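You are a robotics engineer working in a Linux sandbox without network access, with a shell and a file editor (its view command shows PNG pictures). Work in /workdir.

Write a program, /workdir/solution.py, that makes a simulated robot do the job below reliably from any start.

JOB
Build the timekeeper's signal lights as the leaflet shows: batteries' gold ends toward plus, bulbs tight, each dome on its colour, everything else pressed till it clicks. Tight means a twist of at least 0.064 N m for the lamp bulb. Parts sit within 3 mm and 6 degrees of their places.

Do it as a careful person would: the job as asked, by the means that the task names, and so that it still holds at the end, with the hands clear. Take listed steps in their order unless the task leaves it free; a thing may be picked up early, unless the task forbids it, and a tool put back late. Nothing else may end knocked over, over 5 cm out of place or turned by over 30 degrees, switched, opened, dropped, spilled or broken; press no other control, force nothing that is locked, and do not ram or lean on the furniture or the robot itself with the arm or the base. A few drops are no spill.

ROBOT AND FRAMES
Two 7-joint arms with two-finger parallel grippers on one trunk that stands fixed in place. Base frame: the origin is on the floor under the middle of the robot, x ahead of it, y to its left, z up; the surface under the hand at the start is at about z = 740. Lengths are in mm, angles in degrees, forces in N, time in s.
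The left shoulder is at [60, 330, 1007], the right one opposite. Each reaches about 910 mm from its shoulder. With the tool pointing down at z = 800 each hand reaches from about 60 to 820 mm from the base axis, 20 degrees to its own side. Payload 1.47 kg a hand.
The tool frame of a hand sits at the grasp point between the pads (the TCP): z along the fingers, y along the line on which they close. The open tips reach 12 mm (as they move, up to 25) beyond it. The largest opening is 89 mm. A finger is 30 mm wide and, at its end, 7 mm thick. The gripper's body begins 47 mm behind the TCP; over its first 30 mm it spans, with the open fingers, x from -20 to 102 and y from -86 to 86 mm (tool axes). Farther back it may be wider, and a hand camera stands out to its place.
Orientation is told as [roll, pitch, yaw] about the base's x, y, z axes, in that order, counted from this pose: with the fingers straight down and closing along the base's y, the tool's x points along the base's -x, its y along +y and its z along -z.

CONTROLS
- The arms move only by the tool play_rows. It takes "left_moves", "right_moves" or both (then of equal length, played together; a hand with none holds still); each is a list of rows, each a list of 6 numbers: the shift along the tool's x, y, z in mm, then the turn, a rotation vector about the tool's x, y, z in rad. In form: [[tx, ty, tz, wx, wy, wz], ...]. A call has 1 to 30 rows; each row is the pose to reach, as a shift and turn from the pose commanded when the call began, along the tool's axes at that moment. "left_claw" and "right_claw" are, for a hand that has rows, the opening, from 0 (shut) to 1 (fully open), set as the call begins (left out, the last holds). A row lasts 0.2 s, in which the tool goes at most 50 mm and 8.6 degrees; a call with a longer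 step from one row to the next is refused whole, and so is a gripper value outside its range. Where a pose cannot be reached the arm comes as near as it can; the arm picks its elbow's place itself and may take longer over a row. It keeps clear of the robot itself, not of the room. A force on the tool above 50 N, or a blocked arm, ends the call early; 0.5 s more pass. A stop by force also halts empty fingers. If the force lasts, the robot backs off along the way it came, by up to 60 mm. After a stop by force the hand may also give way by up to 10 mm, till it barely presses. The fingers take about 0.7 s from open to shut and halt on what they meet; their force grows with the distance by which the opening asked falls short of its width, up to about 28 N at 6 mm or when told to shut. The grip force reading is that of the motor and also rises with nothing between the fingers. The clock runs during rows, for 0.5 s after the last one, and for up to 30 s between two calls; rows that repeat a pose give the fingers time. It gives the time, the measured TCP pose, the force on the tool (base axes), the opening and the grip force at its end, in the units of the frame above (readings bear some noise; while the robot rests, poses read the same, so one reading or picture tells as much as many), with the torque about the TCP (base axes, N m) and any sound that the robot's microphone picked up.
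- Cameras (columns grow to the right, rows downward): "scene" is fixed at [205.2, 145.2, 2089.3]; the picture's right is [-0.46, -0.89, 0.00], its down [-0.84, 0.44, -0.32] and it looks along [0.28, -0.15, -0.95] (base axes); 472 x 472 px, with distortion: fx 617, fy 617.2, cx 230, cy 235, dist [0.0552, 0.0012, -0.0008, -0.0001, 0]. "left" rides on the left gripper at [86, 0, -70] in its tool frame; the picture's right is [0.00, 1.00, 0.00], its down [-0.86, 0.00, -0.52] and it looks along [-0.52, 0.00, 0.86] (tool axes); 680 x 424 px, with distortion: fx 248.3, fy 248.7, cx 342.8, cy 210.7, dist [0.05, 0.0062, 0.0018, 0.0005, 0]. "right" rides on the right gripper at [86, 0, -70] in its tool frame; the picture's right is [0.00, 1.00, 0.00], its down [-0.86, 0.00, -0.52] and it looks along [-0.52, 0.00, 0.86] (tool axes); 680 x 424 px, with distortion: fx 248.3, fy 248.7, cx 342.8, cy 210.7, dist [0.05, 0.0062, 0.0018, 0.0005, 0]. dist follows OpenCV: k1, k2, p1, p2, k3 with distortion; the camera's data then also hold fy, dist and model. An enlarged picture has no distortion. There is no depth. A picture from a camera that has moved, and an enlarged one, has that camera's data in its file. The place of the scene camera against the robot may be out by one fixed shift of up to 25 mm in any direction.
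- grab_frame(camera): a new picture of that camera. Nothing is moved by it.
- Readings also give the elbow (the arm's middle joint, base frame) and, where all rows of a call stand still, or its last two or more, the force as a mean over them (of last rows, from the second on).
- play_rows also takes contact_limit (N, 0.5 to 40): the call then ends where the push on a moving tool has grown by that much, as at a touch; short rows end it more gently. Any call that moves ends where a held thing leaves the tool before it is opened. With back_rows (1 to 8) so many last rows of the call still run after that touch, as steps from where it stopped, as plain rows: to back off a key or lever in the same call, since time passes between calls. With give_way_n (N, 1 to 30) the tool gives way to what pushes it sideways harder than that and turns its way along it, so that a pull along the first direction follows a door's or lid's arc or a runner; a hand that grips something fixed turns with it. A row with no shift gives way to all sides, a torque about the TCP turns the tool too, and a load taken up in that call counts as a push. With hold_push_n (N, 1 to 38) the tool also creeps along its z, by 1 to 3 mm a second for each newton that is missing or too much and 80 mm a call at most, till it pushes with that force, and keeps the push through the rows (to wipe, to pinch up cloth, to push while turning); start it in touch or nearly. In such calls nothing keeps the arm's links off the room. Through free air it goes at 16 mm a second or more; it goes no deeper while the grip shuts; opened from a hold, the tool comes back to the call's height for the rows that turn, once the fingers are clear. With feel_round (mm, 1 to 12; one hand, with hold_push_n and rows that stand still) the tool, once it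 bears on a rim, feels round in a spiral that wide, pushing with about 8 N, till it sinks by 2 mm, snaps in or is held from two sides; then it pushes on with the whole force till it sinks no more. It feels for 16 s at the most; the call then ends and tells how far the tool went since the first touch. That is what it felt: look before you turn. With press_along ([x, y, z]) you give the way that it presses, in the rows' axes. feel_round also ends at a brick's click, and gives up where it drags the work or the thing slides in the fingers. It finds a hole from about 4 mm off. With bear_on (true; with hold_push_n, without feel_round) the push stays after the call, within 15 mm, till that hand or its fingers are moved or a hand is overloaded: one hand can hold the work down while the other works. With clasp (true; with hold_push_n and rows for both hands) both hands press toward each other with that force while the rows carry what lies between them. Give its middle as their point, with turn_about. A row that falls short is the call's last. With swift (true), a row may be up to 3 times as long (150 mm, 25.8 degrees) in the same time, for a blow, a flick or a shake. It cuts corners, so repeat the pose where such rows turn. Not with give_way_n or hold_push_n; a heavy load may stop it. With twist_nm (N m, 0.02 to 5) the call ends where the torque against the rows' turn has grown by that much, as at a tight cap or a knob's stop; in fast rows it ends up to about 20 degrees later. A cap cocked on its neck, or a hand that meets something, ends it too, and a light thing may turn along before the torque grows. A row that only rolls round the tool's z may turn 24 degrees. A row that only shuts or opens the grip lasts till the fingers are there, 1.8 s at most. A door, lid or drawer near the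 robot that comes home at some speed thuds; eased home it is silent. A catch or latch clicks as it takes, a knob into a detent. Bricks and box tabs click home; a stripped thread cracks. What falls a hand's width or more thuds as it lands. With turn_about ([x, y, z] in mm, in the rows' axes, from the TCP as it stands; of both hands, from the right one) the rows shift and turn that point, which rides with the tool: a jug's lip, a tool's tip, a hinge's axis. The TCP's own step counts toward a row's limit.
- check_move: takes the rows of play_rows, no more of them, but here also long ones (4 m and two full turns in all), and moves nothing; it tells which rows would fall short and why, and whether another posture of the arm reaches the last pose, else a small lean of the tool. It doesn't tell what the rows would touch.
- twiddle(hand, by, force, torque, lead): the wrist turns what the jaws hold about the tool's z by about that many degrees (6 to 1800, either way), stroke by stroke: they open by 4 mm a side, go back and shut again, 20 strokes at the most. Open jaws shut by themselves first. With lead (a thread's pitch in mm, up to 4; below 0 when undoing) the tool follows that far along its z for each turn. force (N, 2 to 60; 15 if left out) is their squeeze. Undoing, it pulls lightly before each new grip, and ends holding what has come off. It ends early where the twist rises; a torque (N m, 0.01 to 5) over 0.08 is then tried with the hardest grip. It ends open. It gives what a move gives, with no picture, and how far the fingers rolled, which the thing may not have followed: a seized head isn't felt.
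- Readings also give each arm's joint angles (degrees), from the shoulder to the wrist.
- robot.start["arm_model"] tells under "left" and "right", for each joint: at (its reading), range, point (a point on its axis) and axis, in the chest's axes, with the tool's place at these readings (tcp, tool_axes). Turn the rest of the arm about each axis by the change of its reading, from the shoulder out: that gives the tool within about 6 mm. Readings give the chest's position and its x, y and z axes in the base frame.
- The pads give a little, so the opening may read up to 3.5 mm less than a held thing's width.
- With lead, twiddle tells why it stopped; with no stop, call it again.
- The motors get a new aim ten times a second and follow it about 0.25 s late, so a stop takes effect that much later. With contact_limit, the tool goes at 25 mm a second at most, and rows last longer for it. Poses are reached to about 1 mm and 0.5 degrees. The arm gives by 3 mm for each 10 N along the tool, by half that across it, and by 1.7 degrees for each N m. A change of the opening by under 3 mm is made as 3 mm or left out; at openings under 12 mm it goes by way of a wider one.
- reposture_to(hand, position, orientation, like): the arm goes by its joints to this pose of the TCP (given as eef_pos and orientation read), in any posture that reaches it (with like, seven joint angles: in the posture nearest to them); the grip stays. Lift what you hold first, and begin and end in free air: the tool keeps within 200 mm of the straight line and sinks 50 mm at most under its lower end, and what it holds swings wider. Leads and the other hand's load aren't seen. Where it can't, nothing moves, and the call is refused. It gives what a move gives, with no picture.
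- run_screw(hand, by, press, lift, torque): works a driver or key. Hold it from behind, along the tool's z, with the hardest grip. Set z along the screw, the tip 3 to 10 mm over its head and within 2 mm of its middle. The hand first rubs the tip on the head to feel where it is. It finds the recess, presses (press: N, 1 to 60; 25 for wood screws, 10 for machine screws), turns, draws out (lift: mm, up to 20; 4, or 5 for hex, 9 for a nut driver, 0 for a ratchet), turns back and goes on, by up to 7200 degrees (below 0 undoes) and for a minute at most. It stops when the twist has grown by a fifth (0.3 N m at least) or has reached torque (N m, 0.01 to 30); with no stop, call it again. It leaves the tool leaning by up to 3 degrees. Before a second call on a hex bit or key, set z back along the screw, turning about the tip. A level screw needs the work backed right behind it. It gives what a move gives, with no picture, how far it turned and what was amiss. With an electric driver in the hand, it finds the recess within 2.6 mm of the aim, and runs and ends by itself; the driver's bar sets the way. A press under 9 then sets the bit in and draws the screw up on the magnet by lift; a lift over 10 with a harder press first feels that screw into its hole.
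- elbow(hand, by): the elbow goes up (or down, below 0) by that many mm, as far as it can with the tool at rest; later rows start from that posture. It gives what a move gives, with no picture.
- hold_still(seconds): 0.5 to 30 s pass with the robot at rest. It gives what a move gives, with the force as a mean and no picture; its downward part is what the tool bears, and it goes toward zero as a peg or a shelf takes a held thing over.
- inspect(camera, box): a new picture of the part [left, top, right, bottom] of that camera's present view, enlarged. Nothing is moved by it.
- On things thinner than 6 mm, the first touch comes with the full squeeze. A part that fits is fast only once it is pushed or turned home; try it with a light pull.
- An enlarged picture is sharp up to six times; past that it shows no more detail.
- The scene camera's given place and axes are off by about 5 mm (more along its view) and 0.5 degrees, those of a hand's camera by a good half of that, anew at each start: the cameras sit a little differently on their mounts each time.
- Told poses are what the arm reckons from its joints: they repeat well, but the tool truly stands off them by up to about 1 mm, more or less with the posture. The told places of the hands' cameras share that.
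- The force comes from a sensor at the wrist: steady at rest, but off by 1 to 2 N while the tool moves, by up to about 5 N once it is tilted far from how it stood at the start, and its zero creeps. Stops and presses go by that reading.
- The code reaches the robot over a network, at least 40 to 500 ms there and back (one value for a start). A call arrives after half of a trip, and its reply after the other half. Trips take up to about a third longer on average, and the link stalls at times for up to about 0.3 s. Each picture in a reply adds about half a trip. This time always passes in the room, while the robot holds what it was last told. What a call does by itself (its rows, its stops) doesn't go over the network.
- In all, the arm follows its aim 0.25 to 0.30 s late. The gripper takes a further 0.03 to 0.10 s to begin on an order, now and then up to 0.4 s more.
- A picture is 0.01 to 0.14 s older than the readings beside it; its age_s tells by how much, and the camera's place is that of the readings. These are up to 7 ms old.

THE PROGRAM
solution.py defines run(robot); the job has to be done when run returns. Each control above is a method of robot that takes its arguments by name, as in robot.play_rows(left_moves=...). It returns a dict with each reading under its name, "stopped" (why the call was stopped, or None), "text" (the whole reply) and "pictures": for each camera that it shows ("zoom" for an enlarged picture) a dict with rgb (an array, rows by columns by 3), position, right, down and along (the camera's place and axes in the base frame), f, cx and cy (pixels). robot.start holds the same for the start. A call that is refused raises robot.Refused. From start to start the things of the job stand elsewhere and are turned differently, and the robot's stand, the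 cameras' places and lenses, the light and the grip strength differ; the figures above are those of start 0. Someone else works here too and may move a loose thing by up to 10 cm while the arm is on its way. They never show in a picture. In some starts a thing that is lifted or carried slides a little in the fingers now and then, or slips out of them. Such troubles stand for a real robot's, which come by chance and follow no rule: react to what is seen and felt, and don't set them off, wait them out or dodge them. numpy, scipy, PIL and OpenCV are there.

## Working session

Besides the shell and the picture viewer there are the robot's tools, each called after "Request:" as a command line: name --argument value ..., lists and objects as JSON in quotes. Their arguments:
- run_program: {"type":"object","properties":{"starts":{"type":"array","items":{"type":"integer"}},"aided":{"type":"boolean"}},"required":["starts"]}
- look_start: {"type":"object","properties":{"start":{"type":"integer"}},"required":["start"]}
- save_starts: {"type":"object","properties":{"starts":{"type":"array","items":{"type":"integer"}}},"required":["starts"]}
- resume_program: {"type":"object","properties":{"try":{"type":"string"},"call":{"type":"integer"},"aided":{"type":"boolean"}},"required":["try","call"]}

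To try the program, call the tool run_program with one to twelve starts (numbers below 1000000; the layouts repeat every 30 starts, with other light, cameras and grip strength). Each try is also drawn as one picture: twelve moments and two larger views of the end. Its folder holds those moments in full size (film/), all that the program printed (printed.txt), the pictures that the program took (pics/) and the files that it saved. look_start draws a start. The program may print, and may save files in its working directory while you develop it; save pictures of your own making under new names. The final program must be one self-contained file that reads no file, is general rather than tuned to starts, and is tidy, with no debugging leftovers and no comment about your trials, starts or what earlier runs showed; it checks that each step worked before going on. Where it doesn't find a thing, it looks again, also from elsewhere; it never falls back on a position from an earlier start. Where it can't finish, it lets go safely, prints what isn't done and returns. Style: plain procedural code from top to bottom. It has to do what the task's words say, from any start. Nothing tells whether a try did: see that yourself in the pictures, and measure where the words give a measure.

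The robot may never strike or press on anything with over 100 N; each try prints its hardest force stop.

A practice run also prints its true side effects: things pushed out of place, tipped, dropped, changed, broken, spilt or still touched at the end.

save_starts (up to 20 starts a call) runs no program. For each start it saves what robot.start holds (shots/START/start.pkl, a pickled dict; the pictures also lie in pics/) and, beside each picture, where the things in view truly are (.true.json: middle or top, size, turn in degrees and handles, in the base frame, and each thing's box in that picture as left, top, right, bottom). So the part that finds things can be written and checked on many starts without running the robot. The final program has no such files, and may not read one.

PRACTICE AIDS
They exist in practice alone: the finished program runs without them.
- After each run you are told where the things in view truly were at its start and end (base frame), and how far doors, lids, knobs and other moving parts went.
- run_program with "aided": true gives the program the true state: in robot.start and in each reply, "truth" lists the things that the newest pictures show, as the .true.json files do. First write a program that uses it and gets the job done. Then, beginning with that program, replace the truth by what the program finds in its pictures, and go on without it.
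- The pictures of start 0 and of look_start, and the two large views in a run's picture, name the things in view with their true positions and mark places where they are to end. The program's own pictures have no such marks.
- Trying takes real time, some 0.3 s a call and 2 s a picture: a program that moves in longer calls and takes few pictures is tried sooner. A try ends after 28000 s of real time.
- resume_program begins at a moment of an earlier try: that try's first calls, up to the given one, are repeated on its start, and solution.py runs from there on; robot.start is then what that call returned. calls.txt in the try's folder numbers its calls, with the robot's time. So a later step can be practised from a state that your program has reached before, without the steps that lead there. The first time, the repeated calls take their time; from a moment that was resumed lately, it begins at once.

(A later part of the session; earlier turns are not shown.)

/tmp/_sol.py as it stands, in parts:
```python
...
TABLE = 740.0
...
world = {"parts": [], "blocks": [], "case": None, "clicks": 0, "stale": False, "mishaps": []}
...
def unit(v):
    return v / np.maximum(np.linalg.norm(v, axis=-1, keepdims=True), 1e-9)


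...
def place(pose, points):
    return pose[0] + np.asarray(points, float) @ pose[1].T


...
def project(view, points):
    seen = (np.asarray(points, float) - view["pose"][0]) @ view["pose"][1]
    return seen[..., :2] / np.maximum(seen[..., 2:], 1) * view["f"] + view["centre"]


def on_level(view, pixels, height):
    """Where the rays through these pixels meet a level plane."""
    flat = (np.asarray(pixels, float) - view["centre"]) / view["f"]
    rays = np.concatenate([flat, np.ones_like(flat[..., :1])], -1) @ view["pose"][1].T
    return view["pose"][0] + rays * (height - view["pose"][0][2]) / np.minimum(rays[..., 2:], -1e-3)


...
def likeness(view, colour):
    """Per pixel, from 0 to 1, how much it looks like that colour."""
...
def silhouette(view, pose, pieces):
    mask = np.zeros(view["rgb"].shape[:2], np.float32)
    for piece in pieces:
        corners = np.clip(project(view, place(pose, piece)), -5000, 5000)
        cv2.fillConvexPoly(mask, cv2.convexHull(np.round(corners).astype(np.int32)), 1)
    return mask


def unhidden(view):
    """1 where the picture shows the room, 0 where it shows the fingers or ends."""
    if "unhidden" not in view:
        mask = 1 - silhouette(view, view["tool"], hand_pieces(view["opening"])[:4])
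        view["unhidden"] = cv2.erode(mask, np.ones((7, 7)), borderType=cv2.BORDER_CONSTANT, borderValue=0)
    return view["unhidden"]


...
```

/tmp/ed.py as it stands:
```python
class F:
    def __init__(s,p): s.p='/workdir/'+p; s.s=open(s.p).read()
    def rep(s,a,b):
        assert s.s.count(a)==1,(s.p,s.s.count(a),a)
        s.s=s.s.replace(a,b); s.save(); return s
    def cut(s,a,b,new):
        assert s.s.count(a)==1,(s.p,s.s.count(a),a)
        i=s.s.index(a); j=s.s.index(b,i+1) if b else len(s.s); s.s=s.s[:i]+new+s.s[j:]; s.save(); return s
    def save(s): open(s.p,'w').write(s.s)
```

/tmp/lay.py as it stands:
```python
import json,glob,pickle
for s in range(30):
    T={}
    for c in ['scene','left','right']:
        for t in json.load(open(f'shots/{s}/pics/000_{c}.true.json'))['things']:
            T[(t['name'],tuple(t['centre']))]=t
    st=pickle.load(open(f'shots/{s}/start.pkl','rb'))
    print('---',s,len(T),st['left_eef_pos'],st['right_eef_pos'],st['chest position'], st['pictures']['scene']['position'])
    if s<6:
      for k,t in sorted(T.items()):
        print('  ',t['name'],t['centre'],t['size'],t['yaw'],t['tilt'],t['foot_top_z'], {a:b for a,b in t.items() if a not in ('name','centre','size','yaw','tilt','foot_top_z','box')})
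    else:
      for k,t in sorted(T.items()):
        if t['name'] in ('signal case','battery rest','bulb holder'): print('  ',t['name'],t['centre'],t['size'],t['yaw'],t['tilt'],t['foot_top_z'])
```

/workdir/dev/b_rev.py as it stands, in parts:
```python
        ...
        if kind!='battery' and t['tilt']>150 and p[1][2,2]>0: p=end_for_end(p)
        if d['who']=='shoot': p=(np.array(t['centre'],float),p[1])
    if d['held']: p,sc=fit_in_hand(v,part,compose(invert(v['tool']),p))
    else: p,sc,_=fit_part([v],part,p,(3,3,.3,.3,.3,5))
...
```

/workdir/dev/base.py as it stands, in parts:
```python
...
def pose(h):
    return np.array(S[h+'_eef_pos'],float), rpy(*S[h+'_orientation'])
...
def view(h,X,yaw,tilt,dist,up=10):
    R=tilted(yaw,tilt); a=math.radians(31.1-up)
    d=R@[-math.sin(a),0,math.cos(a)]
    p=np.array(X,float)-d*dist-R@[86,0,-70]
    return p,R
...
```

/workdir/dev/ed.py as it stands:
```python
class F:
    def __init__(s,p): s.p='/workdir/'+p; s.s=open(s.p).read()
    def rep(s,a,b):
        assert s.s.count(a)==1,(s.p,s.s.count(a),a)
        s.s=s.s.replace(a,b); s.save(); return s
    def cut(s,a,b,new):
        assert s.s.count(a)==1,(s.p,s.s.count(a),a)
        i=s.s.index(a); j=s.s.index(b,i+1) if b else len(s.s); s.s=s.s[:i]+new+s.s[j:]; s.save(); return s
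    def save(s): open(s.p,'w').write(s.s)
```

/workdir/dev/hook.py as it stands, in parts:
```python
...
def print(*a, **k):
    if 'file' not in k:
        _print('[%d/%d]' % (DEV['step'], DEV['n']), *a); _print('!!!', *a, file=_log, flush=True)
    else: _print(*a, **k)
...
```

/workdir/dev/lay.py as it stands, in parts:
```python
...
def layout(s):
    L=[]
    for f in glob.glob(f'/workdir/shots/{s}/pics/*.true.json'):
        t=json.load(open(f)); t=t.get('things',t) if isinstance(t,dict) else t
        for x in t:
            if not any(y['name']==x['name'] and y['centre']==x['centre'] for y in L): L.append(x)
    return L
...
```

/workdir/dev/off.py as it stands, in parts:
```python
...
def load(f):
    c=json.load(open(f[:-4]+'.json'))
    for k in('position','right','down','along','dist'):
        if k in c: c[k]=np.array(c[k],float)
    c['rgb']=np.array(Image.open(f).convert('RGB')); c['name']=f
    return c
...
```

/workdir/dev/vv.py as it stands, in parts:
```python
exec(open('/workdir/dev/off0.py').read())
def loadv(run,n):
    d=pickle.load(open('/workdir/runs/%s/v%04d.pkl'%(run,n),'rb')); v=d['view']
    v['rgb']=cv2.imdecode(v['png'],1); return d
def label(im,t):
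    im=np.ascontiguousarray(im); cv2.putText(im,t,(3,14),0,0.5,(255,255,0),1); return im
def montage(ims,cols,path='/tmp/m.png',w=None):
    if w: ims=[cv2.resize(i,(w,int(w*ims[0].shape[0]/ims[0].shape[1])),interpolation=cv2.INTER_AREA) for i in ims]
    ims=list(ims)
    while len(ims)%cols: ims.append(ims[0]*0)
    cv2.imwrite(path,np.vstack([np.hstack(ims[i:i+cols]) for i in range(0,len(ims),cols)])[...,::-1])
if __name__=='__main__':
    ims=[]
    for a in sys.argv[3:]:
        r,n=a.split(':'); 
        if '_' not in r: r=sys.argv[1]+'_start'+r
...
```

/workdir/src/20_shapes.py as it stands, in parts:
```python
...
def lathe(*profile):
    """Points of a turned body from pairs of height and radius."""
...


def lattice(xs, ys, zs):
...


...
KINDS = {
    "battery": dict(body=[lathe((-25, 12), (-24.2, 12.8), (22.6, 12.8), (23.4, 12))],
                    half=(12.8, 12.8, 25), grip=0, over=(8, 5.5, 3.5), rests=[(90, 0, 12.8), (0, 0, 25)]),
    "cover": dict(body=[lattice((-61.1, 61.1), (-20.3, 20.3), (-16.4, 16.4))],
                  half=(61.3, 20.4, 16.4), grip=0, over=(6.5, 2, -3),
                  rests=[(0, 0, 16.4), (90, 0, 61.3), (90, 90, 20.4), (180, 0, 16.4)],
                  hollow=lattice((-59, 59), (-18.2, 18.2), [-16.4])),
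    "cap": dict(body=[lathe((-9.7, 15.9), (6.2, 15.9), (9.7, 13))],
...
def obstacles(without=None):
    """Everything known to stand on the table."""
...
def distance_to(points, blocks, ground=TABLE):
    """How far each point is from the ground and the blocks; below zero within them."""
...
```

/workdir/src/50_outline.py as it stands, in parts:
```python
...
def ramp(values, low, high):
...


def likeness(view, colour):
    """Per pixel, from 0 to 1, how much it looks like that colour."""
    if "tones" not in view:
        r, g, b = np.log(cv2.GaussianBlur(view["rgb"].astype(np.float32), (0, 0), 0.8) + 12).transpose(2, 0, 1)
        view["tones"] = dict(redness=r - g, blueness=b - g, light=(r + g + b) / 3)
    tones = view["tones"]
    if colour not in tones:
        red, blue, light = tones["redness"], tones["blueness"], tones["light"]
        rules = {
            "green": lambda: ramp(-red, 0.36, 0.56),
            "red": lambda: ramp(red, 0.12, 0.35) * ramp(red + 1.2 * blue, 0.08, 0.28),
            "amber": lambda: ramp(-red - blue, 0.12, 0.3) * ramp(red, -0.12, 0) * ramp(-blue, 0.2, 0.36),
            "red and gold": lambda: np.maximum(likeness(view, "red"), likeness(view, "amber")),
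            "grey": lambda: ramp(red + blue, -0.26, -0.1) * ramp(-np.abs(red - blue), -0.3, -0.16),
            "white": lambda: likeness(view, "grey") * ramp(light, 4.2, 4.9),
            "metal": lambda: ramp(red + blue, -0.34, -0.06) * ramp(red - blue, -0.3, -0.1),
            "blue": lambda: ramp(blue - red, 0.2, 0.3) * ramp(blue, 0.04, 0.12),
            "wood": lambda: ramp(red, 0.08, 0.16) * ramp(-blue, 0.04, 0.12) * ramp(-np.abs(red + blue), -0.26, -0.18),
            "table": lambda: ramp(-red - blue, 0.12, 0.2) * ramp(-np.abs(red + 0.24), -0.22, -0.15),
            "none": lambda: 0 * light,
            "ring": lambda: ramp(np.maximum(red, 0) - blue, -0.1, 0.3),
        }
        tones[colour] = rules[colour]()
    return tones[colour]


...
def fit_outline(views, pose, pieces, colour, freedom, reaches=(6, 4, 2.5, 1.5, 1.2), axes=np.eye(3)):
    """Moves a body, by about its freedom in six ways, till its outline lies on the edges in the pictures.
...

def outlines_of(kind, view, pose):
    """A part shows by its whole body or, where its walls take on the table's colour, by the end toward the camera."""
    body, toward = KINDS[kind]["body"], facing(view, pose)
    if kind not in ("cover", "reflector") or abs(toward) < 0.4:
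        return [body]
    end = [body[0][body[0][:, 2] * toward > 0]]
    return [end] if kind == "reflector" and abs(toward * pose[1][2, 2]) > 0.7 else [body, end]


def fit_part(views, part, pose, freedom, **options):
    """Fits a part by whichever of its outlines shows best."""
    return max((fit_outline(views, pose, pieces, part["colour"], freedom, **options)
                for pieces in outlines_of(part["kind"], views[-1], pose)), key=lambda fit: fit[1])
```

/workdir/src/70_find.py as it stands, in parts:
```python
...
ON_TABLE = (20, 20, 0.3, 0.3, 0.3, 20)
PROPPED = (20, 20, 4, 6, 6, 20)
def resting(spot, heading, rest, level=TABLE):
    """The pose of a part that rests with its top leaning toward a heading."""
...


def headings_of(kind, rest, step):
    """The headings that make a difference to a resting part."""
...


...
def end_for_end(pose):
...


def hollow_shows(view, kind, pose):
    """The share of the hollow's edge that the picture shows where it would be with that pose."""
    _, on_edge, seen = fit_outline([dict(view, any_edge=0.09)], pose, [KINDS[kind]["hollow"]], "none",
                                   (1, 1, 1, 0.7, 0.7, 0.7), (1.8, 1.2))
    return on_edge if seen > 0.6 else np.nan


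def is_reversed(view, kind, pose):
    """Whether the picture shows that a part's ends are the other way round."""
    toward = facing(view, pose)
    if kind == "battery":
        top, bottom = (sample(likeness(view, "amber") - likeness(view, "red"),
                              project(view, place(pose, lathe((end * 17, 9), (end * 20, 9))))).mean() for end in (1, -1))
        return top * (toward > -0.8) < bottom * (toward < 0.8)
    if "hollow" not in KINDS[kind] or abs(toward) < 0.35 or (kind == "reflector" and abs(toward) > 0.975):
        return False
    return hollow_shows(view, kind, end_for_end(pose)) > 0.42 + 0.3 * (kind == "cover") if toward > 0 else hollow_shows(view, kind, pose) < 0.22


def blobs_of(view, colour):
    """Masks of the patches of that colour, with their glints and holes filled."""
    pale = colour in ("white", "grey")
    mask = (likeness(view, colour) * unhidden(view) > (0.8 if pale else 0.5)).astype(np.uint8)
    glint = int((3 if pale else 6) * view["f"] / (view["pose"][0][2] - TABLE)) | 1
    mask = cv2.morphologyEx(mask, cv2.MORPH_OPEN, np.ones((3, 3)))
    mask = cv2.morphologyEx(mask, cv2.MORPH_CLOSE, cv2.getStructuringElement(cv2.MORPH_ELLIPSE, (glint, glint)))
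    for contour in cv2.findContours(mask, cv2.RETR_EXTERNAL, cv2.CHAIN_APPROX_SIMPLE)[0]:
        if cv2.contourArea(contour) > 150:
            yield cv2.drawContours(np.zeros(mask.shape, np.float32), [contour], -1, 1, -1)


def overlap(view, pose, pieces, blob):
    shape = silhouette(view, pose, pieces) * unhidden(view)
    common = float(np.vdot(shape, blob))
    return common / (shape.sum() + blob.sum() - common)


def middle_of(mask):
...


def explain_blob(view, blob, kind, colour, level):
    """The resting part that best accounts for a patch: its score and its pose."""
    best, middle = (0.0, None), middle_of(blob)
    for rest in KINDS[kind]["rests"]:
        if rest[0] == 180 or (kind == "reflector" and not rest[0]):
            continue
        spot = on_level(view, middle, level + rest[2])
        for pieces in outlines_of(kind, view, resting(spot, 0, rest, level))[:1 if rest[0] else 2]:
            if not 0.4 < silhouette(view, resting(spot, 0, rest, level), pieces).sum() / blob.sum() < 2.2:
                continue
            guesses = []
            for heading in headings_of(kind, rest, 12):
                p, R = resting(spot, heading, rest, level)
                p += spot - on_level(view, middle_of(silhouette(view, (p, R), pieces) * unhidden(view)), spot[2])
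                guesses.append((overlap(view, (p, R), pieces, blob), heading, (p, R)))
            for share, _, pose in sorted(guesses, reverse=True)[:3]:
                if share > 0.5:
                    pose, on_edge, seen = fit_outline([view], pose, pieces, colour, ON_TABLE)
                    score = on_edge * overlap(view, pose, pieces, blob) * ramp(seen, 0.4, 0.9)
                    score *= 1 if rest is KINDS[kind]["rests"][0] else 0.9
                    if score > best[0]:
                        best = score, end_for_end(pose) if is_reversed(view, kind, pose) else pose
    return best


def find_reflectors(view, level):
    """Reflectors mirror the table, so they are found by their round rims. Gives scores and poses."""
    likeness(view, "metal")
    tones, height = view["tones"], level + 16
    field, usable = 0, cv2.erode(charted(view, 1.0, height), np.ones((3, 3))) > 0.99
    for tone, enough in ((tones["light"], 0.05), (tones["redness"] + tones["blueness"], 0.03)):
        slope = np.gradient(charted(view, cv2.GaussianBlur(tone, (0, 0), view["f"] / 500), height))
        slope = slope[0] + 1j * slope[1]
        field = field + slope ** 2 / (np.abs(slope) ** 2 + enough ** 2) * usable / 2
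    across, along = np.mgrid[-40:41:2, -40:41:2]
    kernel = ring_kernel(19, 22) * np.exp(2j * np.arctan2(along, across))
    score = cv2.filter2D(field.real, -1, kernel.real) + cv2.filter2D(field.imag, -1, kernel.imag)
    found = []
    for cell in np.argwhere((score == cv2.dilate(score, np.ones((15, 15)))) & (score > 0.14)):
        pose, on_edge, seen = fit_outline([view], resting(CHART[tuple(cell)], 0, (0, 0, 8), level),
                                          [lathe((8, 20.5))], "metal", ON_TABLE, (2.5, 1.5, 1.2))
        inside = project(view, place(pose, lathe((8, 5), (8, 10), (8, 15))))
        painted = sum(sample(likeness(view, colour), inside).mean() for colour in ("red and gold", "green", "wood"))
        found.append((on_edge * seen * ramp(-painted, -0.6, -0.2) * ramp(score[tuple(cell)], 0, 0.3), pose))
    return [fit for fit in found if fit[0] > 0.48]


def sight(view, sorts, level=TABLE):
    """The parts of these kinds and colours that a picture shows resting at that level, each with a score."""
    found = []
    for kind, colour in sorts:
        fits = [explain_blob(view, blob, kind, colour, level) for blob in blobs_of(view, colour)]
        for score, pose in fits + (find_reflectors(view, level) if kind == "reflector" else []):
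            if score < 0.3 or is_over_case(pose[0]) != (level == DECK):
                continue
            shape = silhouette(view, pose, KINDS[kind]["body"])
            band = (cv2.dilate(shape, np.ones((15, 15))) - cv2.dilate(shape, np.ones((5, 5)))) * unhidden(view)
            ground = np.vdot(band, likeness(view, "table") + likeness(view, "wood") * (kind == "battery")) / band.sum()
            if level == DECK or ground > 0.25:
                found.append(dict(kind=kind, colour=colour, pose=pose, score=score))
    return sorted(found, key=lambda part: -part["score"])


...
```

```bash
cd /workdir; sed -n '/^STEP 5/,$p' runs/020_start12/log.txt | grep "CHART\|!!!\|PLAN\|fit loc\|STEP" | cut -c1-360 | head -24; echo; grep -n "#24[0-7] " runs/020_start11/log.txt | cut -c1-330; echo; grep "drag_clear\|PLAN\|!!!" runs/020_start4/log.txt runs/020_start9/log.txt | cut -c1-250
```

```text
STEP 5 reflector metal call 347 real 629
    fit locate reflector d[ 0. -0.  0.] rot 0.0 edge 1.00 seen 1.00 est-true [-0.5 -0.5  0. ] tilt 0
  PLAN reflector [ 605.5 -288.5  748. ] cost 9 right to_seat True lean 0/0 [606.5 -18.  786. ]
!!! INJECTED drop of reflector from 58 at [ 605.7 -288.   747.3]
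!!! Setback: the reflector has slipped out
  CHART [('dom', [709.0, 42.0], np.float64(0.95)), ('bul', [393.0, 7.0], np.float64(0.79)), ('ref', [529.0, -279.0], np.float64(0.9)), ('bul', [503.0, -345.0], np.float64(0.85)), ('bul', [740.0, -351.0], np.float64(0.85)), ('dom', [727.0, -97.0], np.float64(0.88)), ('dom', [417.0, -226.0], np.float64(0.82)), ('ref', [629.0, -285.0], np.float64(0.41))]
    fit locate reflector d[0.  0.  0.1] rot 0.0 edge 1.00 seen 1.00 est-true [ 0.2 -0.3  0.2] tilt 0
  PLAN reflector [ 527.2 -279.3  748.2] cost 9 right to_seat True lean 0/0 [607.9 -16.7 786. ]
STEP 6 reflector metal call 402 real 744
!!! Setback: the reflector is not where it was
  CHART [('dom', [709.0, 42.0], np.float64(0.95)), ('bul', [393.0, 7.0], np.float64(0.79)), ('bul', [740.0, -351.0], np.float64(0.85)), ('bul', [503.0, -345.0], np.float64(0.83)), ('dom', [728.0, -97.0], np.float64(0.86)), ('dom', [417.0, -226.0], np.float64(0.81)), ('ref', [629.0, -285.0], np.float64(0.41))]
!!! Setback: the reflector is not where it was
  CHART [('bul', [393.0, 7.0], np.float64(0.83)), ('dom', [727.0, -97.0], np.float64(0.98)), ('dom', [709.0, 42.0], np.float64(0.96)), ('bul', [503.0, -345.0], np.float64(0.83)), ('dom', [417.0, -226.0], np.float64(0.78)), ('bul', [740.0, -351.0], np.float64(0.84)), ('ref', [629.0, -283.0], np.float64(0.36))]
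!!! Setback: the reflector is not where it was
  CHART [('bul', [393.0, 8.0], np.float64(0.82)), ('dom', [727.0, -97.0], np.float64(0.98)), ('dom', [709.0, 42.0], np.float64(0.95)), ('bul', [503.0, -345.0], np.float64(0.82)), ('dom', [417.0, -226.0], np.float64(0.79)), ('bul', [740.0, -350.0], np.float64(0.82)), ('ref', [627.0, -284.0], np.float64(0.31))]
!!! Setback: the reflector is not where it was
  CHART [('bul', [740.0, -350.0], np.float64(0.87)), ('dom', [727.0, -97.0], np.float64(0.84)), ('bul', [503.0, -345.0], np.float64(0.85)), ('bul', [394.0, 7.0], np.float64(0.81)), ('dom', [709.0, 42.0], np.float64(0.77)), ('dom', [417.0, -226.0], np.float64(0.82)), ('ref', [630.0, -287.0], np.float64(0.52))]
!!! Setback: the reflector is not where it was
  CHART [('dom', [728.0, -97.0], np.float64(0.86)), ('bul', [740.0, -351.0], np.float64(0.85)), ('bul', [503.0, -345.0], np.float64(0.85)), ('bul', [394.0, 7.0], np.float64(0.77)), ('dom', [709.0, 42.0], np.float64(0.79)), ('dom', [417.0, -226.0], np.float64(0.82)), ('ref', [630.0, -287.0], np.float64(0.52))]
!!! Setback: the reflector is not where it was
  CHART [('dom', [709.0, 42.0], np.float64(0.93)), ('bul', [393.0, 7.0], np.float64(0.79)), ('bul', [740.0, -351.0], np.float64(0.87)), ('bul', [502.0, -345.0], np.float64(0.84)), ('dom', [416.0, -226.0], np.float64(0.83)), ('dom', [728.0, -97.0], np.float64(0.87)), ('ref', [629.0, -285.0], np.float64(0.39))]
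!!! Setback: the reflector is not where it was
  CHART [('dom', [709.0, 43.0], np.float64(0.95)), ('bul', [393.0, 7.0], np.float64(0.79)), ('bul', [739.0, -351.0], np.float64(0.87)), ('bul', [503.0, -345.0], np.float64(0.85)), ('dom', [728.0, -97.0], np.float64(0.87)), ('dom', [417.0, -226.0], np.float64(0.82)), ('ref', [629.0, -285.0], np.float64(0.41))]
!!! Setback: the reflector is not where it was

307:  #240 451s press_home/travel play l [595.3  94.3 885.6] F[-0.8 -1.1 -0.4] op 70.0   J21,26,2,95,0,58,-65
310:  #243 454s <module>/press_home play l [595.3  94.5 851.3] F[-0.4 -1.4 -0.1] op 0.0   J21,28,2,97,-1,54,-65
311:  #244 457s <module>/press_home play l [596.1  94.5 836. ] F[-0.5 -1.   4.4] op 0.0 {'contact_limit': 5}  J21,30,2,98,-1,51,-65
312:  #245 459s <module>/press_home play l [597.1  94.  835. ] F[-1.7 -1.2  2.1] op 0.0 {'hold_push_n': 20} ['heard: snap', 'stopped in row 4 (left hand): the force on the tool passed its limit at 52 N (the readings are from after the '] J21,30,2,97,-1,52,-65
314:  #246 461s press_home/ease_off play l [597.5  94.4 834.9] F[-0.8 -0.9  2.4] op 0.0 {'hold_push_n': 1.5}  J21,30,2,97,-1,52,-65
315:  #247 463s <module>/press_home play l [596.9  94.4 874.5] F[-0.6 -1.  -0.1] op 0.0   J21,27,2,95,-1,56,-65

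runs/020_start4/log.txt:!!! layout 4 /workdir/runs/020_start4
runs/020_start4/log.txt:  PLAN bulb [383.8  -4.6 751.6] cost 52 right to_seat True lean 16/60 [609.4  99.6 809. ]
runs/020_start4/log.txt:  PLAN bulb [414.3 -68.7 751.6] cost 58 right to_seat True lean 16/60 [605.4  16.9 809. ]
runs/020_start4/log.txt:  PLAN bulb [458.  -96.6 751.6] cost inf left to_seat True lean 119/165 [602.5 -65.1 809. ]
runs/020_start4/log.txt:  #115 288s drag_clear/set_opening play r [428.6 -45.2 857.2] F[ 0.1  0.  -0.1] op 0.0   J49,11,-4,122,-21,53,119
runs/020_start4/log.txt:  #116 290s drag_clear/travel repo r [ 459.7 -108.8  833.2] F[0.1 0.2 0.1] op 0.0   J32,9,-3,129,1,41,57
runs/020_start4/log.txt:  #117 292s bring/drag_clear play r [ 458.9 -108.9  808.1] F[0.  0.3 0. ] op 0.0   J28,12,0,130,0,37,58
runs/020_start4/log.txt:  #118 294s bring/drag_clear play r [ 459.7 -108.7  793. ] F[0.  0.3 0.7] op 0.0 {'contact_limit': 3} ['stopped in row 10 (right hand): the force on the tool changed by as much as was asked; the commanded pose now '] J28,14,0,
runs/020_start4/log.txt:  #119 299s bring/drag_clear play r [ 411.5 -108.5  789.1] F[0.4 0.2 0. ] op 0.0 {'hold_push_n': 4}  J30,8,1,140,0,31,62
runs/020_start4/log.txt:  #120 301s bring/drag_clear play r [ 411.8 -108.6  834.3] F[ 0.   0.5 -0.4] op 0.0   J30,2,1,138,0,39,62
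runs/020_start4/log.txt:  #121 303s drag_clear/set_opening play r [ 411.8 -108.6  834.2] F[ 0.1  0.3 -0.2] op 60.0   J30,2,1,138,0,39,62
runs/020_start4/log.txt:  PLAN bulb [441.7 -92.5 751.6] cost 52 right to_seat True lean 16/60 [602.5 -65.1 809. ]
runs/020_start9/log.txt:!!! layout 9 /workdir/runs/020_start9
runs/020_start9/log.txt:  PLAN bulb [528.5 140.9 751.6] cost 52 left to_seat True lean 16/60 [707.2 164.4 809. ]
runs/020_start9/log.txt:  PLAN bulb [ 488.7 -157.3  751.5] cost 52 right to_seat True lean 16/60 [706.1  82.7 809. ]
runs/020_start9/log.txt:  PLAN bulb [822.  -78.  751.6] cost inf left to_seat True lean 119/165 [706.5   0.3 809. ]
runs/020_start9/log.txt:  #122 322s drag_clear/set_opening play r [ 229.8 -620.2 1029.4] F[-0.2  0.2  0.2] op 0.0   J-60,-28,0,133,0,74,0
runs/020_start9/log.txt:  #126 330s drag_clear/travel repo r [ 644.8 -545.5 1017.4] F[-0.2  0.   0.3] op 0.0   J-19,22,0,82,0,67,46
runs/020_start9/log.txt:  #127 332s drag_clear/travel repo r [810.1 -68.6 831. ] F[-0.2  0.2 -0.1] op 0.0   J19,72,0,30,0,59,94
runs/020_start9/log.txt:  #128 334s bring/drag_clear play r [809.9 -68.9 806.7] F[-0.2  0.2  0.2] op 0.0   J19,73,0,33,0,55,94
runs/020_start9/log.txt:  #129 337s bring/drag_clear play r [810.6 -69.  791.3] F[-0.5  0.3  1.1] op 0.0 {'contact_limit': 3} ['stopped in row 11 (right hand): the force on the tool changed by as much as was asked; the commanded pose now '] J19,74,0,
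runs/020_start9/log.txt:  #130 341s bring/drag_clear play r [ 797.7 -115.4  781.2] F[-0.1  0.2 -0.1] op 0.0 {'hold_push_n': 4}  J15,62,1,57,0,41,90
runs/020_start9/log.txt:  #131 344s bring/drag_clear play r [ 797.9 -115.2  826.3] F[-0.1 -0.1 -0.2] op 0.0   J15,58,0,57,0,46,90
runs/020_start9/log.txt:  #132 346s drag_clear/set_opening play r [ 797.8 -115.2  826.1] F[-0.2  0.1 -0.2] op 60.0   J15,58,0,57,0,46,90
runs/020_start9/log.txt:  PLAN bulb [828.8 -99.8 751.6] cost 57 right to_seat True lean 46/30 [706.5   0.3 809. ]
```

```bash
cd /workdir; ls runs/020_start10/v02[0-4]*; ls runs/020_start12/v04[0-3]*; ls runs/020_start0/v00[6-9]* runs/020_start0/v01[01]*; python3 dev/vv.py 020 3 10:199 10:202 10:209 10:213 10:223 10:231 12:404 0:68 0:85
```

```text
runs/020_start10/v0202.pkl
runs/020_start10/v0209.pkl
runs/020_start10/v0213.pkl
runs/020_start10/v0223.pkl
runs/020_start10/v0231.pkl
runs/020_start10/v0236.pkl
runs/020_start10/v0239.pkl
runs/020_start10/v0242.pkl
runs/020_start10/v0245.pkl
runs/020_start10/v0248.pkl
runs/020_start12/v0401.pkl
runs/020_start12/v0402.pkl
runs/020_start12/v0404.pkl
runs/020_start12/v0407.pkl
runs/020_start12/v0410.pkl
runs/020_start12/v0412.pkl
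runs/020_start12/v0415.pkl
runs/020_start12/v0417.pkl
runs/020_start12/v0419.pkl
runs/020_start12/v0423.pkl
runs/020_start12/v0427.pkl
runs/020_start12/v0433.pkl
runs/020_start12/v0435.pkl
runs/020_start12/v0437.pkl
runs/020_start0/v0062.pkl
runs/020_start0/v0064.pkl
runs/020_start0/v0066.pkl
runs/020_start0/v0068.pkl
runs/020_start0/v0072.pkl
runs/020_start0/v0074.pkl
runs/020_start0/v0076.pkl
runs/020_start0/v0079.pkl
runs/020_start0/v0081.pkl
runs/020_start0/v0083.pkl
runs/020_start0/v0085.pkl
runs/020_start0/v0089.pkl
runs/020_start0/v0091.pkl
runs/020_start0/v0093.pkl
runs/020_start0/v0096.pkl
runs/020_start0/v0099.pkl
runs/020_start0/v0102.pkl
runs/020_start0/v0107.pkl
runs/020_start0/v0109.pkl
runs/020_start0/v0111.pkl
runs/020_start0/v0115.pkl
runs/020_start0/v0118.pkl
```

View /tmp/m.png

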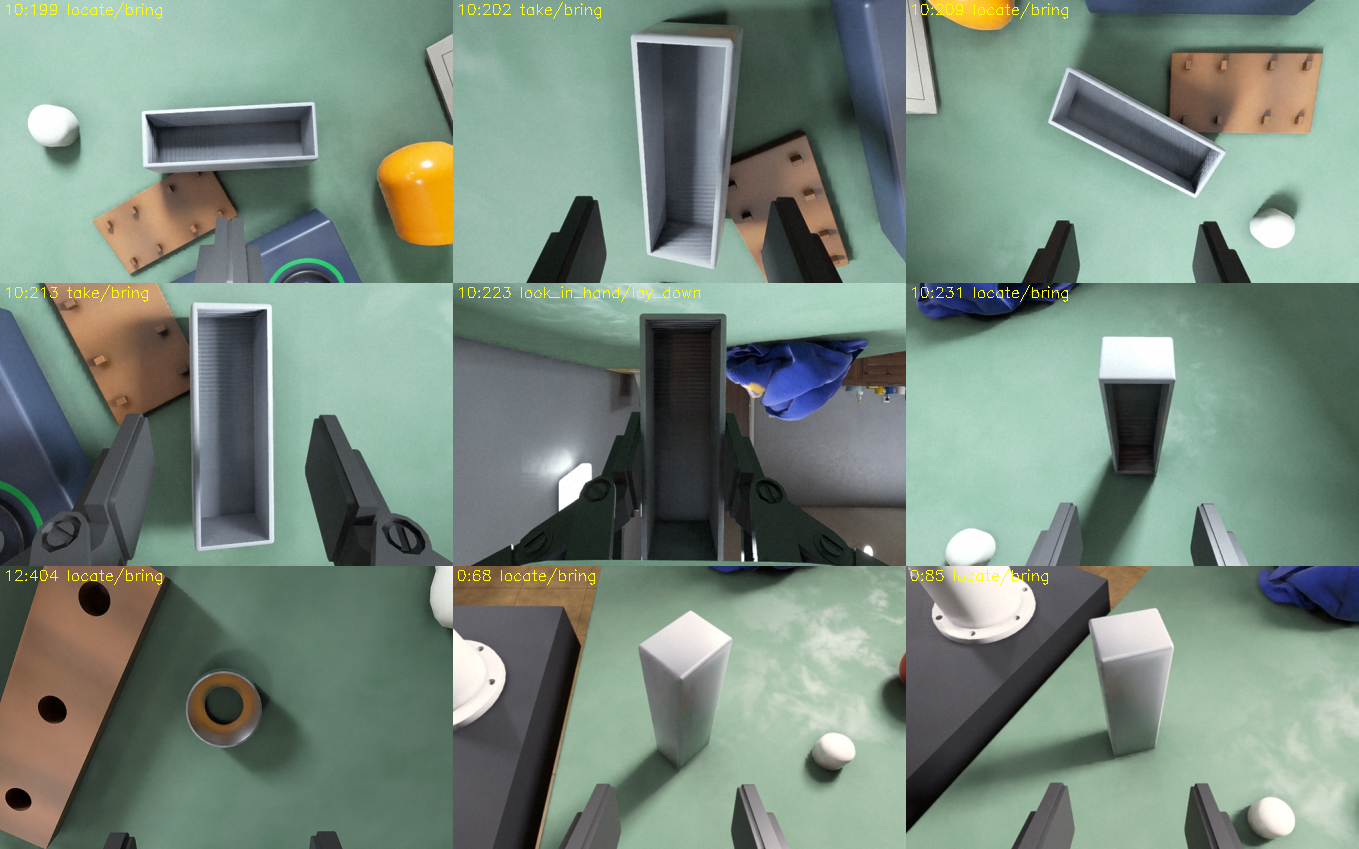

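```bash
cd /workdir; cat > /tmp/a.py <<'E'
__name__='x'
exec(open('/workdir/dev/vv.py').read())
ims=[]
for r,n in [('020_start0',68),('020_start0',85),('020_start10',231),('020_start10',245),('020_start10',199),('020_start12',404)]:
    d=loadv(r,n); v=d['view']; world['case']=d['case']
    kind,col=('cover','white') if r!='020_start12' else ('reflector','metal')
    print(r,n,[(t['centre'],t['tilt']) for t in d['truth'] if t['name'].split()[-1]==kind],[(p['pose'][0],round(p['score'],2)) for p in sight(v,[(kind,col)])])
    w=likeness(v,'white'); g=likeness(v,'grey')
    m=np.dstack([(w>.8)*255,(g>.8)*255,(g>.4)*255]).astype(np.uint8)
    ims+= [label(cv2.resize(v['rgb'],(340,212)),'%s %d'%(r,n)),cv2.resize(m,(340,212))]
montage(ims,4)
E
python3 /tmp/a.py; cat dev/t_find.py
```

```text
020_start0 68 [([320.0, 260.0, 801.0], 90)] []
020_start0 85 [([320.0, 260.0, 801.0], 90)] []
020_start10 231 [([651.0, 426.0, 801.0], 90)] []
020_start10 245 [([651.0, 426.0, 801.0], 90)] []
020_start10 199 [([631.0, 258.0, 761.0], 165)] [(array([632.71, 259.57, 756.42]), np.float64(0.41))]
020_start12 404 [([607.0, 64.0, 786.0], 0), ([607.0, -17.0, 786.0], 0), ([626.0, -286.0, 748.0], 0)] []
exec(open('/workdir/dev/off0.py').read())
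SORTS=list(dict.fromkeys(s[:2] for s in STEPS))
ims=[]
for s in [int(a) for a in sys.argv[1:]] or starts():
    d=calibrated(s); t0=time.time()
    sv=[x['view'] for x in d['data'] if x['tag']=='survey']
    S=sum([sight(v,SORTS) for v in sv],[]); M=agreed(S); t1=time.time()
    T=[t for t in d['T'] if t['name'] in NAMES]; o=[]; worst=0; low=9
    used=set()
    for m in M:
        near=[(np.linalg.norm((m['pose'][0]-t['centre'])[:2]),i) for i,t in enumerate(T) if NAMES[t['name']]==m['kind'] and (m['kind']!='dome' or m['colour'] in t['name'])]
        e,i=min(near)
        if e>12: o.append('FALSE %s %s %.2f/%.2f'%(m['kind'],m['pose'][0][:2].round(),m['score'],m['support']))
        else:
            used.add(i); worst=max(worst,e); a=angle_between(m['pose'][1][:,2],true_pose(T[i])[1][:,2])
            if a>12 or m['support']<.5: o.append('weak %s ang%d %.2f/%.2f'%(m['kind'],a,m['score'],m['support']))
    o+=['MISS %s %s'%(T[i]['name'],T[i]['centre']) for i in range(len(T)) if i not in used]
    world['parts']=M; find_obstacles(sv)
    print(s,len(M),'worst %.1f'%worst,'t %.1f %.1f'%(t1-t0,time.time()-t1),o)
    im=np.dstack([world['bare']*90]*3).astype(np.uint8)
    P=np.dstack([CHART,np.full(CHART.shape[:2],TABLE+5)])
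    im[distance_to(P,world['blocks'])<=0]+=np.array([120,0,0],np.uint8); im[distance_to(P,case_blocks())<=0]+=np.array([0,0,160],np.uint8)
    for m in M: im[distance_to(P+[0,0,5],part_blocks(m))<=0]=(0,200,0)
    for t in d['T']:
        if t['name'] in('leaflet','bulb holder','battery rest'):
            sz=np.array(t['size'])/2
            if t['name']!='leaflet': sz=np.array([sz.max(),sz[:2].min(),0]); yaw=t['yaw']+90
            else: yaw=t['yaw']
            c=place((np.array(t['centre'],float),turn(UP,yaw)),np.array([[-1,-1,0],[1,-1,0],[1,1,0],[-1,1,0]])*sz)
            cv2.polylines(im,[np.round((c[:,[1,0]]-[-700,150])/2).astype(np.int32)],True,(255,255,0))
    ims.append(im[::-1,::-1])
sheet(ims,4,0.68,'/tmp/a.png')
```

View /tmp/m.png

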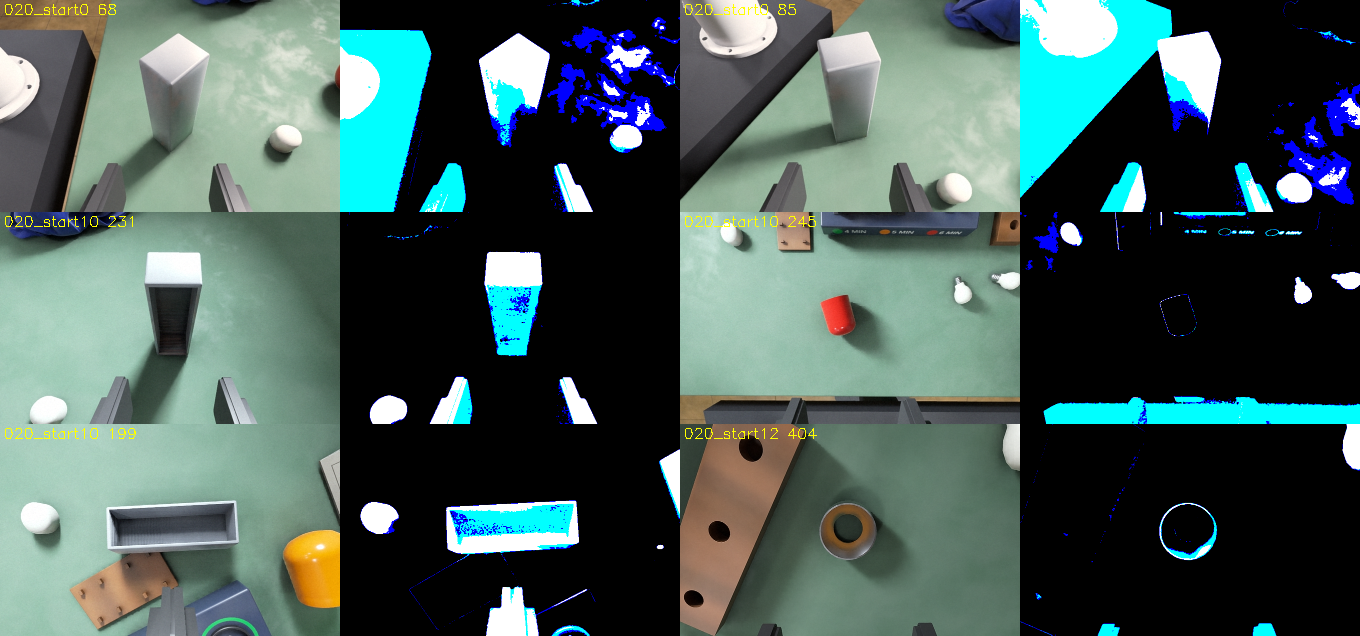

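```bash
cd /workdir; cat > /tmp/a.py <<'E'
__name__='x'
exec(open('/workdir/dev/vv.py').read())
ims=[]
for f in sorted(glob.glob('/workdir/runs/018_start5/v0[45]*.pkl')):
    d=pickle.load(open(f,'rb')); v=loadv('018_start5',d['n'])['view']
    px=project(v,[786,136,761])
    if d['n']>480 and (px>60).all() and (px<np.array(v['rgb'].shape[1::-1])-60).all():
        h=int(90*v['f']/np.linalg.norm(v['pose'][0]-[786,136,761])); c=px.astype(int)
        ims.append(label(cv2.resize(np.pad(v['rgb'],((h,h),(h,h),(0,0)))[c[1]:c[1]+2*h,c[0]:c[0]+2*h],(300,300)),'%d %s'%(d['n'],d['who'])))
montage(ims[:8],4)
E
python3 /tmp/a.py; python3 - <<'E'
import sys; sys.path.insert(0,'/workdir/dev')
from lay import layout
print([t for t in layout(5) if t['name'] in('leaflet','bulb holder','battery rest')])
E
```

```text
[{'name': 'battery rest', 'centre': [548.0, 228.0, 745.0], 'size': [60.0, 116.0, 10.0], 'yaw': -90.0, 'tilt': 0, 'foot_top_z': [740.0, 750.0]}, {'name': 'bulb holder', 'centre': [583.0, -157.0, 750.0], 'size': [50.0, 170.0, 20.0], 'yaw': -90.0, 'tilt': 0, 'foot_top_z': [740.0, 760.0], 'box': [265, 173, 316, 242]}]
```

View /tmp/m.png

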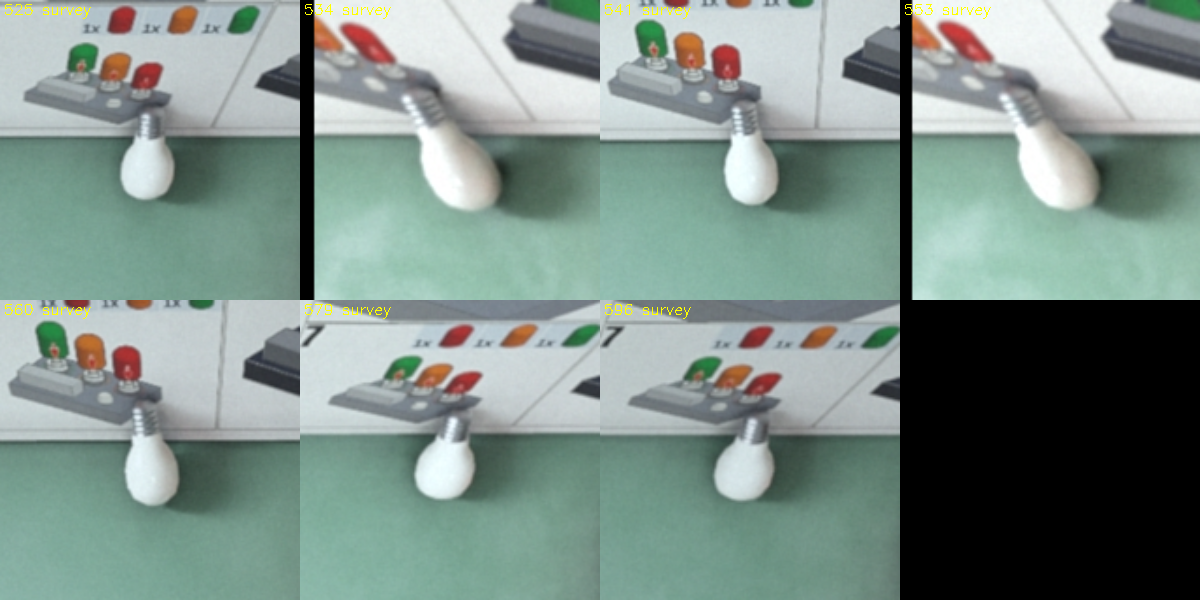

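```bash
cd /workdir; rm -rf dev/src_ctx4; cp -r src dev/src_ctx4; cat > /tmp/e.py <<'E'
exec(open('/workdir/dev/ed.py').read())
f=F('src/50_outline.py')
f.rep('''            "none": lambda: 0 * light,
''','''            "shade": lambda: ramp(-light, -5.6, -3.6),
            "none": lambda: 0 * light,
''')
f.cut('def outlines_of(','def fit_part(','''def outlines_of(kind, view, pose):
    """A part shows by its whole body or, where its walls take on the table's colour, by one face."""
    body, toward = KINDS[kind]["body"], unit(view["pose"][0] - pose[0]) @ pose[1]
    axis = np.abs(pose[1][2]).argmax() if kind == "cover" else 2
    if kind not in ("cover", "reflector") or abs(toward[axis]) < 0.4:
        return [body]
    face = [body[0][body[0][:, axis] * toward[axis] > 0]]
    return [face] if kind == "reflector" and abs(toward[2] * pose[1][2, 2]) > 0.7 else [body, face]


''')
f=F('src/70_find.py')
f.cut('def hollow_shows(','def is_reversed(','''def hollow_shows(view, kind, pose):
    """The share of the hollow's edge that the picture shows where it would be with that pose."""
    colour, any_edge = ("none", 0.09) if kind == "reflector" else ("shade", 0.0)
    _, on_edge, seen = fit_outline([dict(view, any_edge=any_edge)], pose, [KINDS[kind]["hollow"]], colour,
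                                   (1, 1, 1, 0.7, 0.7, 0.7), (1.8, 1.2))
    return on_edge if seen > 0.6 else np.nan


''')
f.rep('end_for_end(pose)) > 0.42 + 0.3 * (kind == "cover") if','end_for_end(pose)) > 0.42 if')
F('src/20_shapes.py').rep('hollow=lattice((-59, 59), (-18.2, 18.2), [-16.4])','hollow=lattice((-58.6, 58.6), (-17.8, 17.8), [-16.4])')
E
python3 /tmp/e.py; sed -i "s/if d\['who'\]=='shoot'/if kind=='cap' and r=='018_start6' and 0: pass\n        if d['who']=='shoot'/" dev/b_rev.py; sed -i "s/^    if d\['held'\]: p,sc=fit_in_hand/    if kind=='cap' and r=='018_start6' and d['n']>140 and p[1][2,2]>0: p=end_for_end(p)\n&/" dev/b_rev.py;  python3 dev/b_rev.py '018_*' '019_*' '020_*' 2>&1 | grep -v "reflector tw"| head -70
```

```text
battery 114 false alarms 0 caught 114
cap 113 false alarms 1 caught 106
   facing 1 47 [0.   0.   0.   0.   0.08]
   facing -1 60 [0.   0.47 0.75 1.   1.  ]
reflector 192 false alarms 2 caught 114
   facing 1 111 [0.   0.02 0.08 0.2  0.32]
   facing -1 13 [0.07 0.21 0.78 0.87 0.91]
cover 87 false alarms 0 caught 72
   facing 1 68 [0.   0.   0.   0.05 0.39]
   facing -1 10 [0.4  0.46 0.58 0.87 0.87]
8/6:345 locate cap tw -1.00 fit 0.12 hollow 0.00 True False
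0/0:62 shoot cover tw 0.57 fit 0.86 hollow 0.37 False False
0/0:66 locate cover tw 0.58 fit 0.90 hollow 0.39 False False
0/0:68 locate cover tw -0.51 fit 0.51 hollow 0.40 False False
0/0:85 locate cover tw 0.58 fit 0.89 hollow 0.38 False False
0/10:199 locate cover tw -1.00 fit 0.54 hollow 0.48 False True
0/10:202 take cover tw -0.86 fit 0.51 hollow 0.47 False True
0/10:209 locate cover tw -1.00 fit 0.51 hollow 0.55 False True
```

```bash
cd /workdir; sed -i 's/(1, 1, 1, 0.7, 0.7, 0.7), (1.8, 1.2))/(0.6,) * 6, (1.3, 1.1))/' src/70_find.py;  python3 dev/b_rev.py '018_*' '019_*' '020_*' 2>&1 | grep -v "reflector tw.*False [TF][a-z]*$"| head -70
```

```text
battery 114 false alarms 0 caught 114
cap 113 false alarms 1 caught 106
   facing 1 47 [0.   0.   0.   0.   0.07]
   facing -1 60 [0.   0.48 0.79 1.   1.  ]
reflector 192 false alarms 2 caught 115
   facing 1 111 [0.   0.02 0.06 0.18 0.32]
   facing -1 13 [0.05 0.21 0.72 0.89 0.93]
cover 87 false alarms 1 caught 72
   facing 1 68 [0.   0.   0.   0.04 0.39]
   facing -1 10 [0.07 0.42 0.65 0.83 0.84]
8/6:345 locate cap tw -1.00 fit 0.12 hollow 0.00 True False
0/0:62 shoot cover tw 0.57 fit 0.86 hollow 0.37 False False
0/0:66 locate cover tw 0.58 fit 0.90 hollow 0.39 False False
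0/0:68 locate cover tw -0.51 fit 0.51 hollow 0.07 True False
0/0:85 locate cover tw 0.58 fit 0.89 hollow 0.38 False False
0/10:199 locate cover tw -1.00 fit 0.54 hollow 0.54 False True
0/10:202 take cover tw -0.86 fit 0.51 hollow 0.46 False True
0/10:209 locate cover tw -1.00 fit 0.51 hollow 0.69 False True
0/12:450 locate reflector tw -0.54 fit 0.36 hollow 0.18 True False
0/12:553 locate reflector tw -0.37 fit 0.29 hollow 0.05 True False
```

```bash
cd /workdir; cat > /tmp/e.py <<'E'
exec(open('/workdir/dev/ed.py').read())
f=F('src/70_find.py')
f.cut('def blobs_of(','def overlap(','''def blobs_of(view, colour):
    """Masks of the patches of that colour, with their glints and holes filled, whole and parted at their necks."""
    pale, per_mm = colour in ("white", "grey"), view["f"] / (view["pose"][0][2] - TABLE)
    mask = (likeness(view, colour) * unhidden(view) > (0.8 if pale else 0.5)).astype(np.uint8)
    glint = int((3 if pale else 6) * per_mm) | 1
    mask = cv2.morphologyEx(mask, cv2.MORPH_OPEN, np.ones((3, 3)))
    mask = cv2.morphologyEx(mask, cv2.MORPH_CLOSE, cv2.getStructuringElement(cv2.MORPH_ELLIPSE, (glint, glint)))
    for contour in cv2.findContours(mask, cv2.RETR_EXTERNAL, cv2.CHAIN_APPROX_SIMPLE)[0]:
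        if cv2.contourArea(contour) > 150:
            blob = cv2.drawContours(np.zeros_like(mask), [contour], -1, 1, -1)
            yield blob.astype(np.float32)
            thin = cv2.distanceTransform(blob, cv2.DIST_L2, 5) < 11 * per_mm
            owners = cv2.distanceTransformWithLabels(thin.astype(np.uint8), cv2.DIST_L2, 5)[1]
            for owner in range(1, owners.max() + 1) if owners.max() > 1 else ():
                yield (blob * (owners == owner)).astype(np.float32)


''')
f.cut('def explain_blob(','def find_reflectors(','''def body_points(kind, pose):
    return place(pose, np.vstack(KINDS[kind]["body"]))


def is_beside_something(kind, pose, without=None):
    """Whether a part is so near to something that it may be propped up by it."""
    return distance_to(pose[0][None], obstacles(without), 0)[0] < max(KINDS[kind]["half"]) + 4


def explain_blob(view, blob, kind, colour, level):
    """The resting part that best accounts for a patch: its score and its pose."""
    def scored(pose, pieces, freedom):
        pose, on_edge, seen = fit_outline([view], pose, pieces, colour, freedom)
        return on_edge * overlap(view, pose, pieces, blob) * ramp(seen, 0.4, 0.9), pose, pieces

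    best, middle = (0.0, None, None), middle_of(blob)
    for rest in KINDS[kind]["rests"]:
        if rest[0] == 180 or (kind == "reflector" and not rest[0]):
            continue
        spot = on_level(view, middle, level + rest[2])
        for pieces in outlines_of(kind, view, resting(spot, 0, rest, level))[:1 if kind == "reflector" else 2]:
            if not 0.4 < silhouette(view, resting(spot, 0, rest, level), pieces).sum() / blob.sum() < 2.2:
                continue
            guesses = []
            for heading in headings_of(kind, rest, 12):
                p, R = resting(spot, heading, rest, level)
                p += spot - on_level(view, middle_of(silhouette(view, (p, R), pieces) * unhidden(view)), spot[2])
                guesses.append((overlap(view, (p, R), pieces, blob), heading, (p, R)))
            for share, _, pose in sorted(guesses, reverse=True)[:3]:
                if share > 0.5:
                    score, *fit = scored(pose, pieces, ON_TABLE)
                    score *= 1 if rest is KINDS[kind]["rests"][0] else 0.9
                    best = max(best, (score, *fit), key=lambda fit: fit[0])
    score, pose, pieces = best
    if 0.1 < score < 0.6 and is_beside_something(kind, pose):
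        better, propped, _ = scored(pose, pieces, PROPPED)
        if better > score + 0.15 and body_points(kind, propped)[:, 2].min() > TABLE - 3:
            score, pose = better - 0.15, propped
    return score, end_for_end(pose) if score >= 0.3 and is_reversed(view, kind, pose) else pose


''')
f.rep('lathe((8, 5), (8, 10), (8, 15))','lathe((-8, 2), (-8, 5), (-8, 8))')
f.rep('likeness(view, "table") + likeness(view, "wood") * (kind == "battery")','likeness(view, "table") + likeness(view, "wood")')
E
python3 /tmp/e.py; sed -i 's/^    d=calibrated(s); t0=time.time()/    d=calibrated(s); t0=time.time(); world["parts"]=[]; world["blocks"]=[]/' dev/t_find.py; time python3 dev/t_find.py
```

```text
1 13 worst 2.1 t 4.0 0.7 ['weak bulb ang37 0.87/0.75', 'weak dome ang0 0.69/0.47']
2 13 worst 3.4 t 7.8 1.0 []
3 13 worst 3.2 t 8.5 1.0 []
8 13 worst 2.5 t 7.8 0.8 ['weak bulb ang38 0.82/1.34']
9 13 worst 2.7 t 7.5 0.8 ['weak bulb ang37 0.80/1.11', 'weak dome ang0 0.50/0.25']
11 13 worst 5.2 t 3.3 0.6 ['weak battery ang157 0.60/0.36', 'weak dome ang0 0.52/0.27']
16 13 worst 2.5 t 8.6 0.9 []
18 13 worst 2.0 t 7.9 0.9 []
21 13 worst 3.4 t 8.9 0.8 ['weak battery ang0 0.68/0.46']
22 14 worst 4.6 t 7.3 0.9 ['weak battery ang14 0.78/1.19', 'FALSE bulb [624.  72.] 0.32/0.20']
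28 13 worst 3.2 t 7.9 0.9 []
29 16 worst 3.1 t 9.2 1.1 ['FALSE cover [538. 193.] 0.42/0.18', 'FALSE cover [ 319. -426.] 0.34/0.12', 'FALSE reflector [855. -23.] 0.30/0.09']
34 14 worst 3.4 t 9.0 1.0 ['weak bulb ang37 0.79/2.12', 'FALSE cover [ 286. -550.] 0.31/0.10']
44 13 worst 3.0 t 10.7 1.5 ['weak bulb ang36 0.90/1.60']
real	2m12.482s
user	2m3.747s
sys	0m5.378s
```

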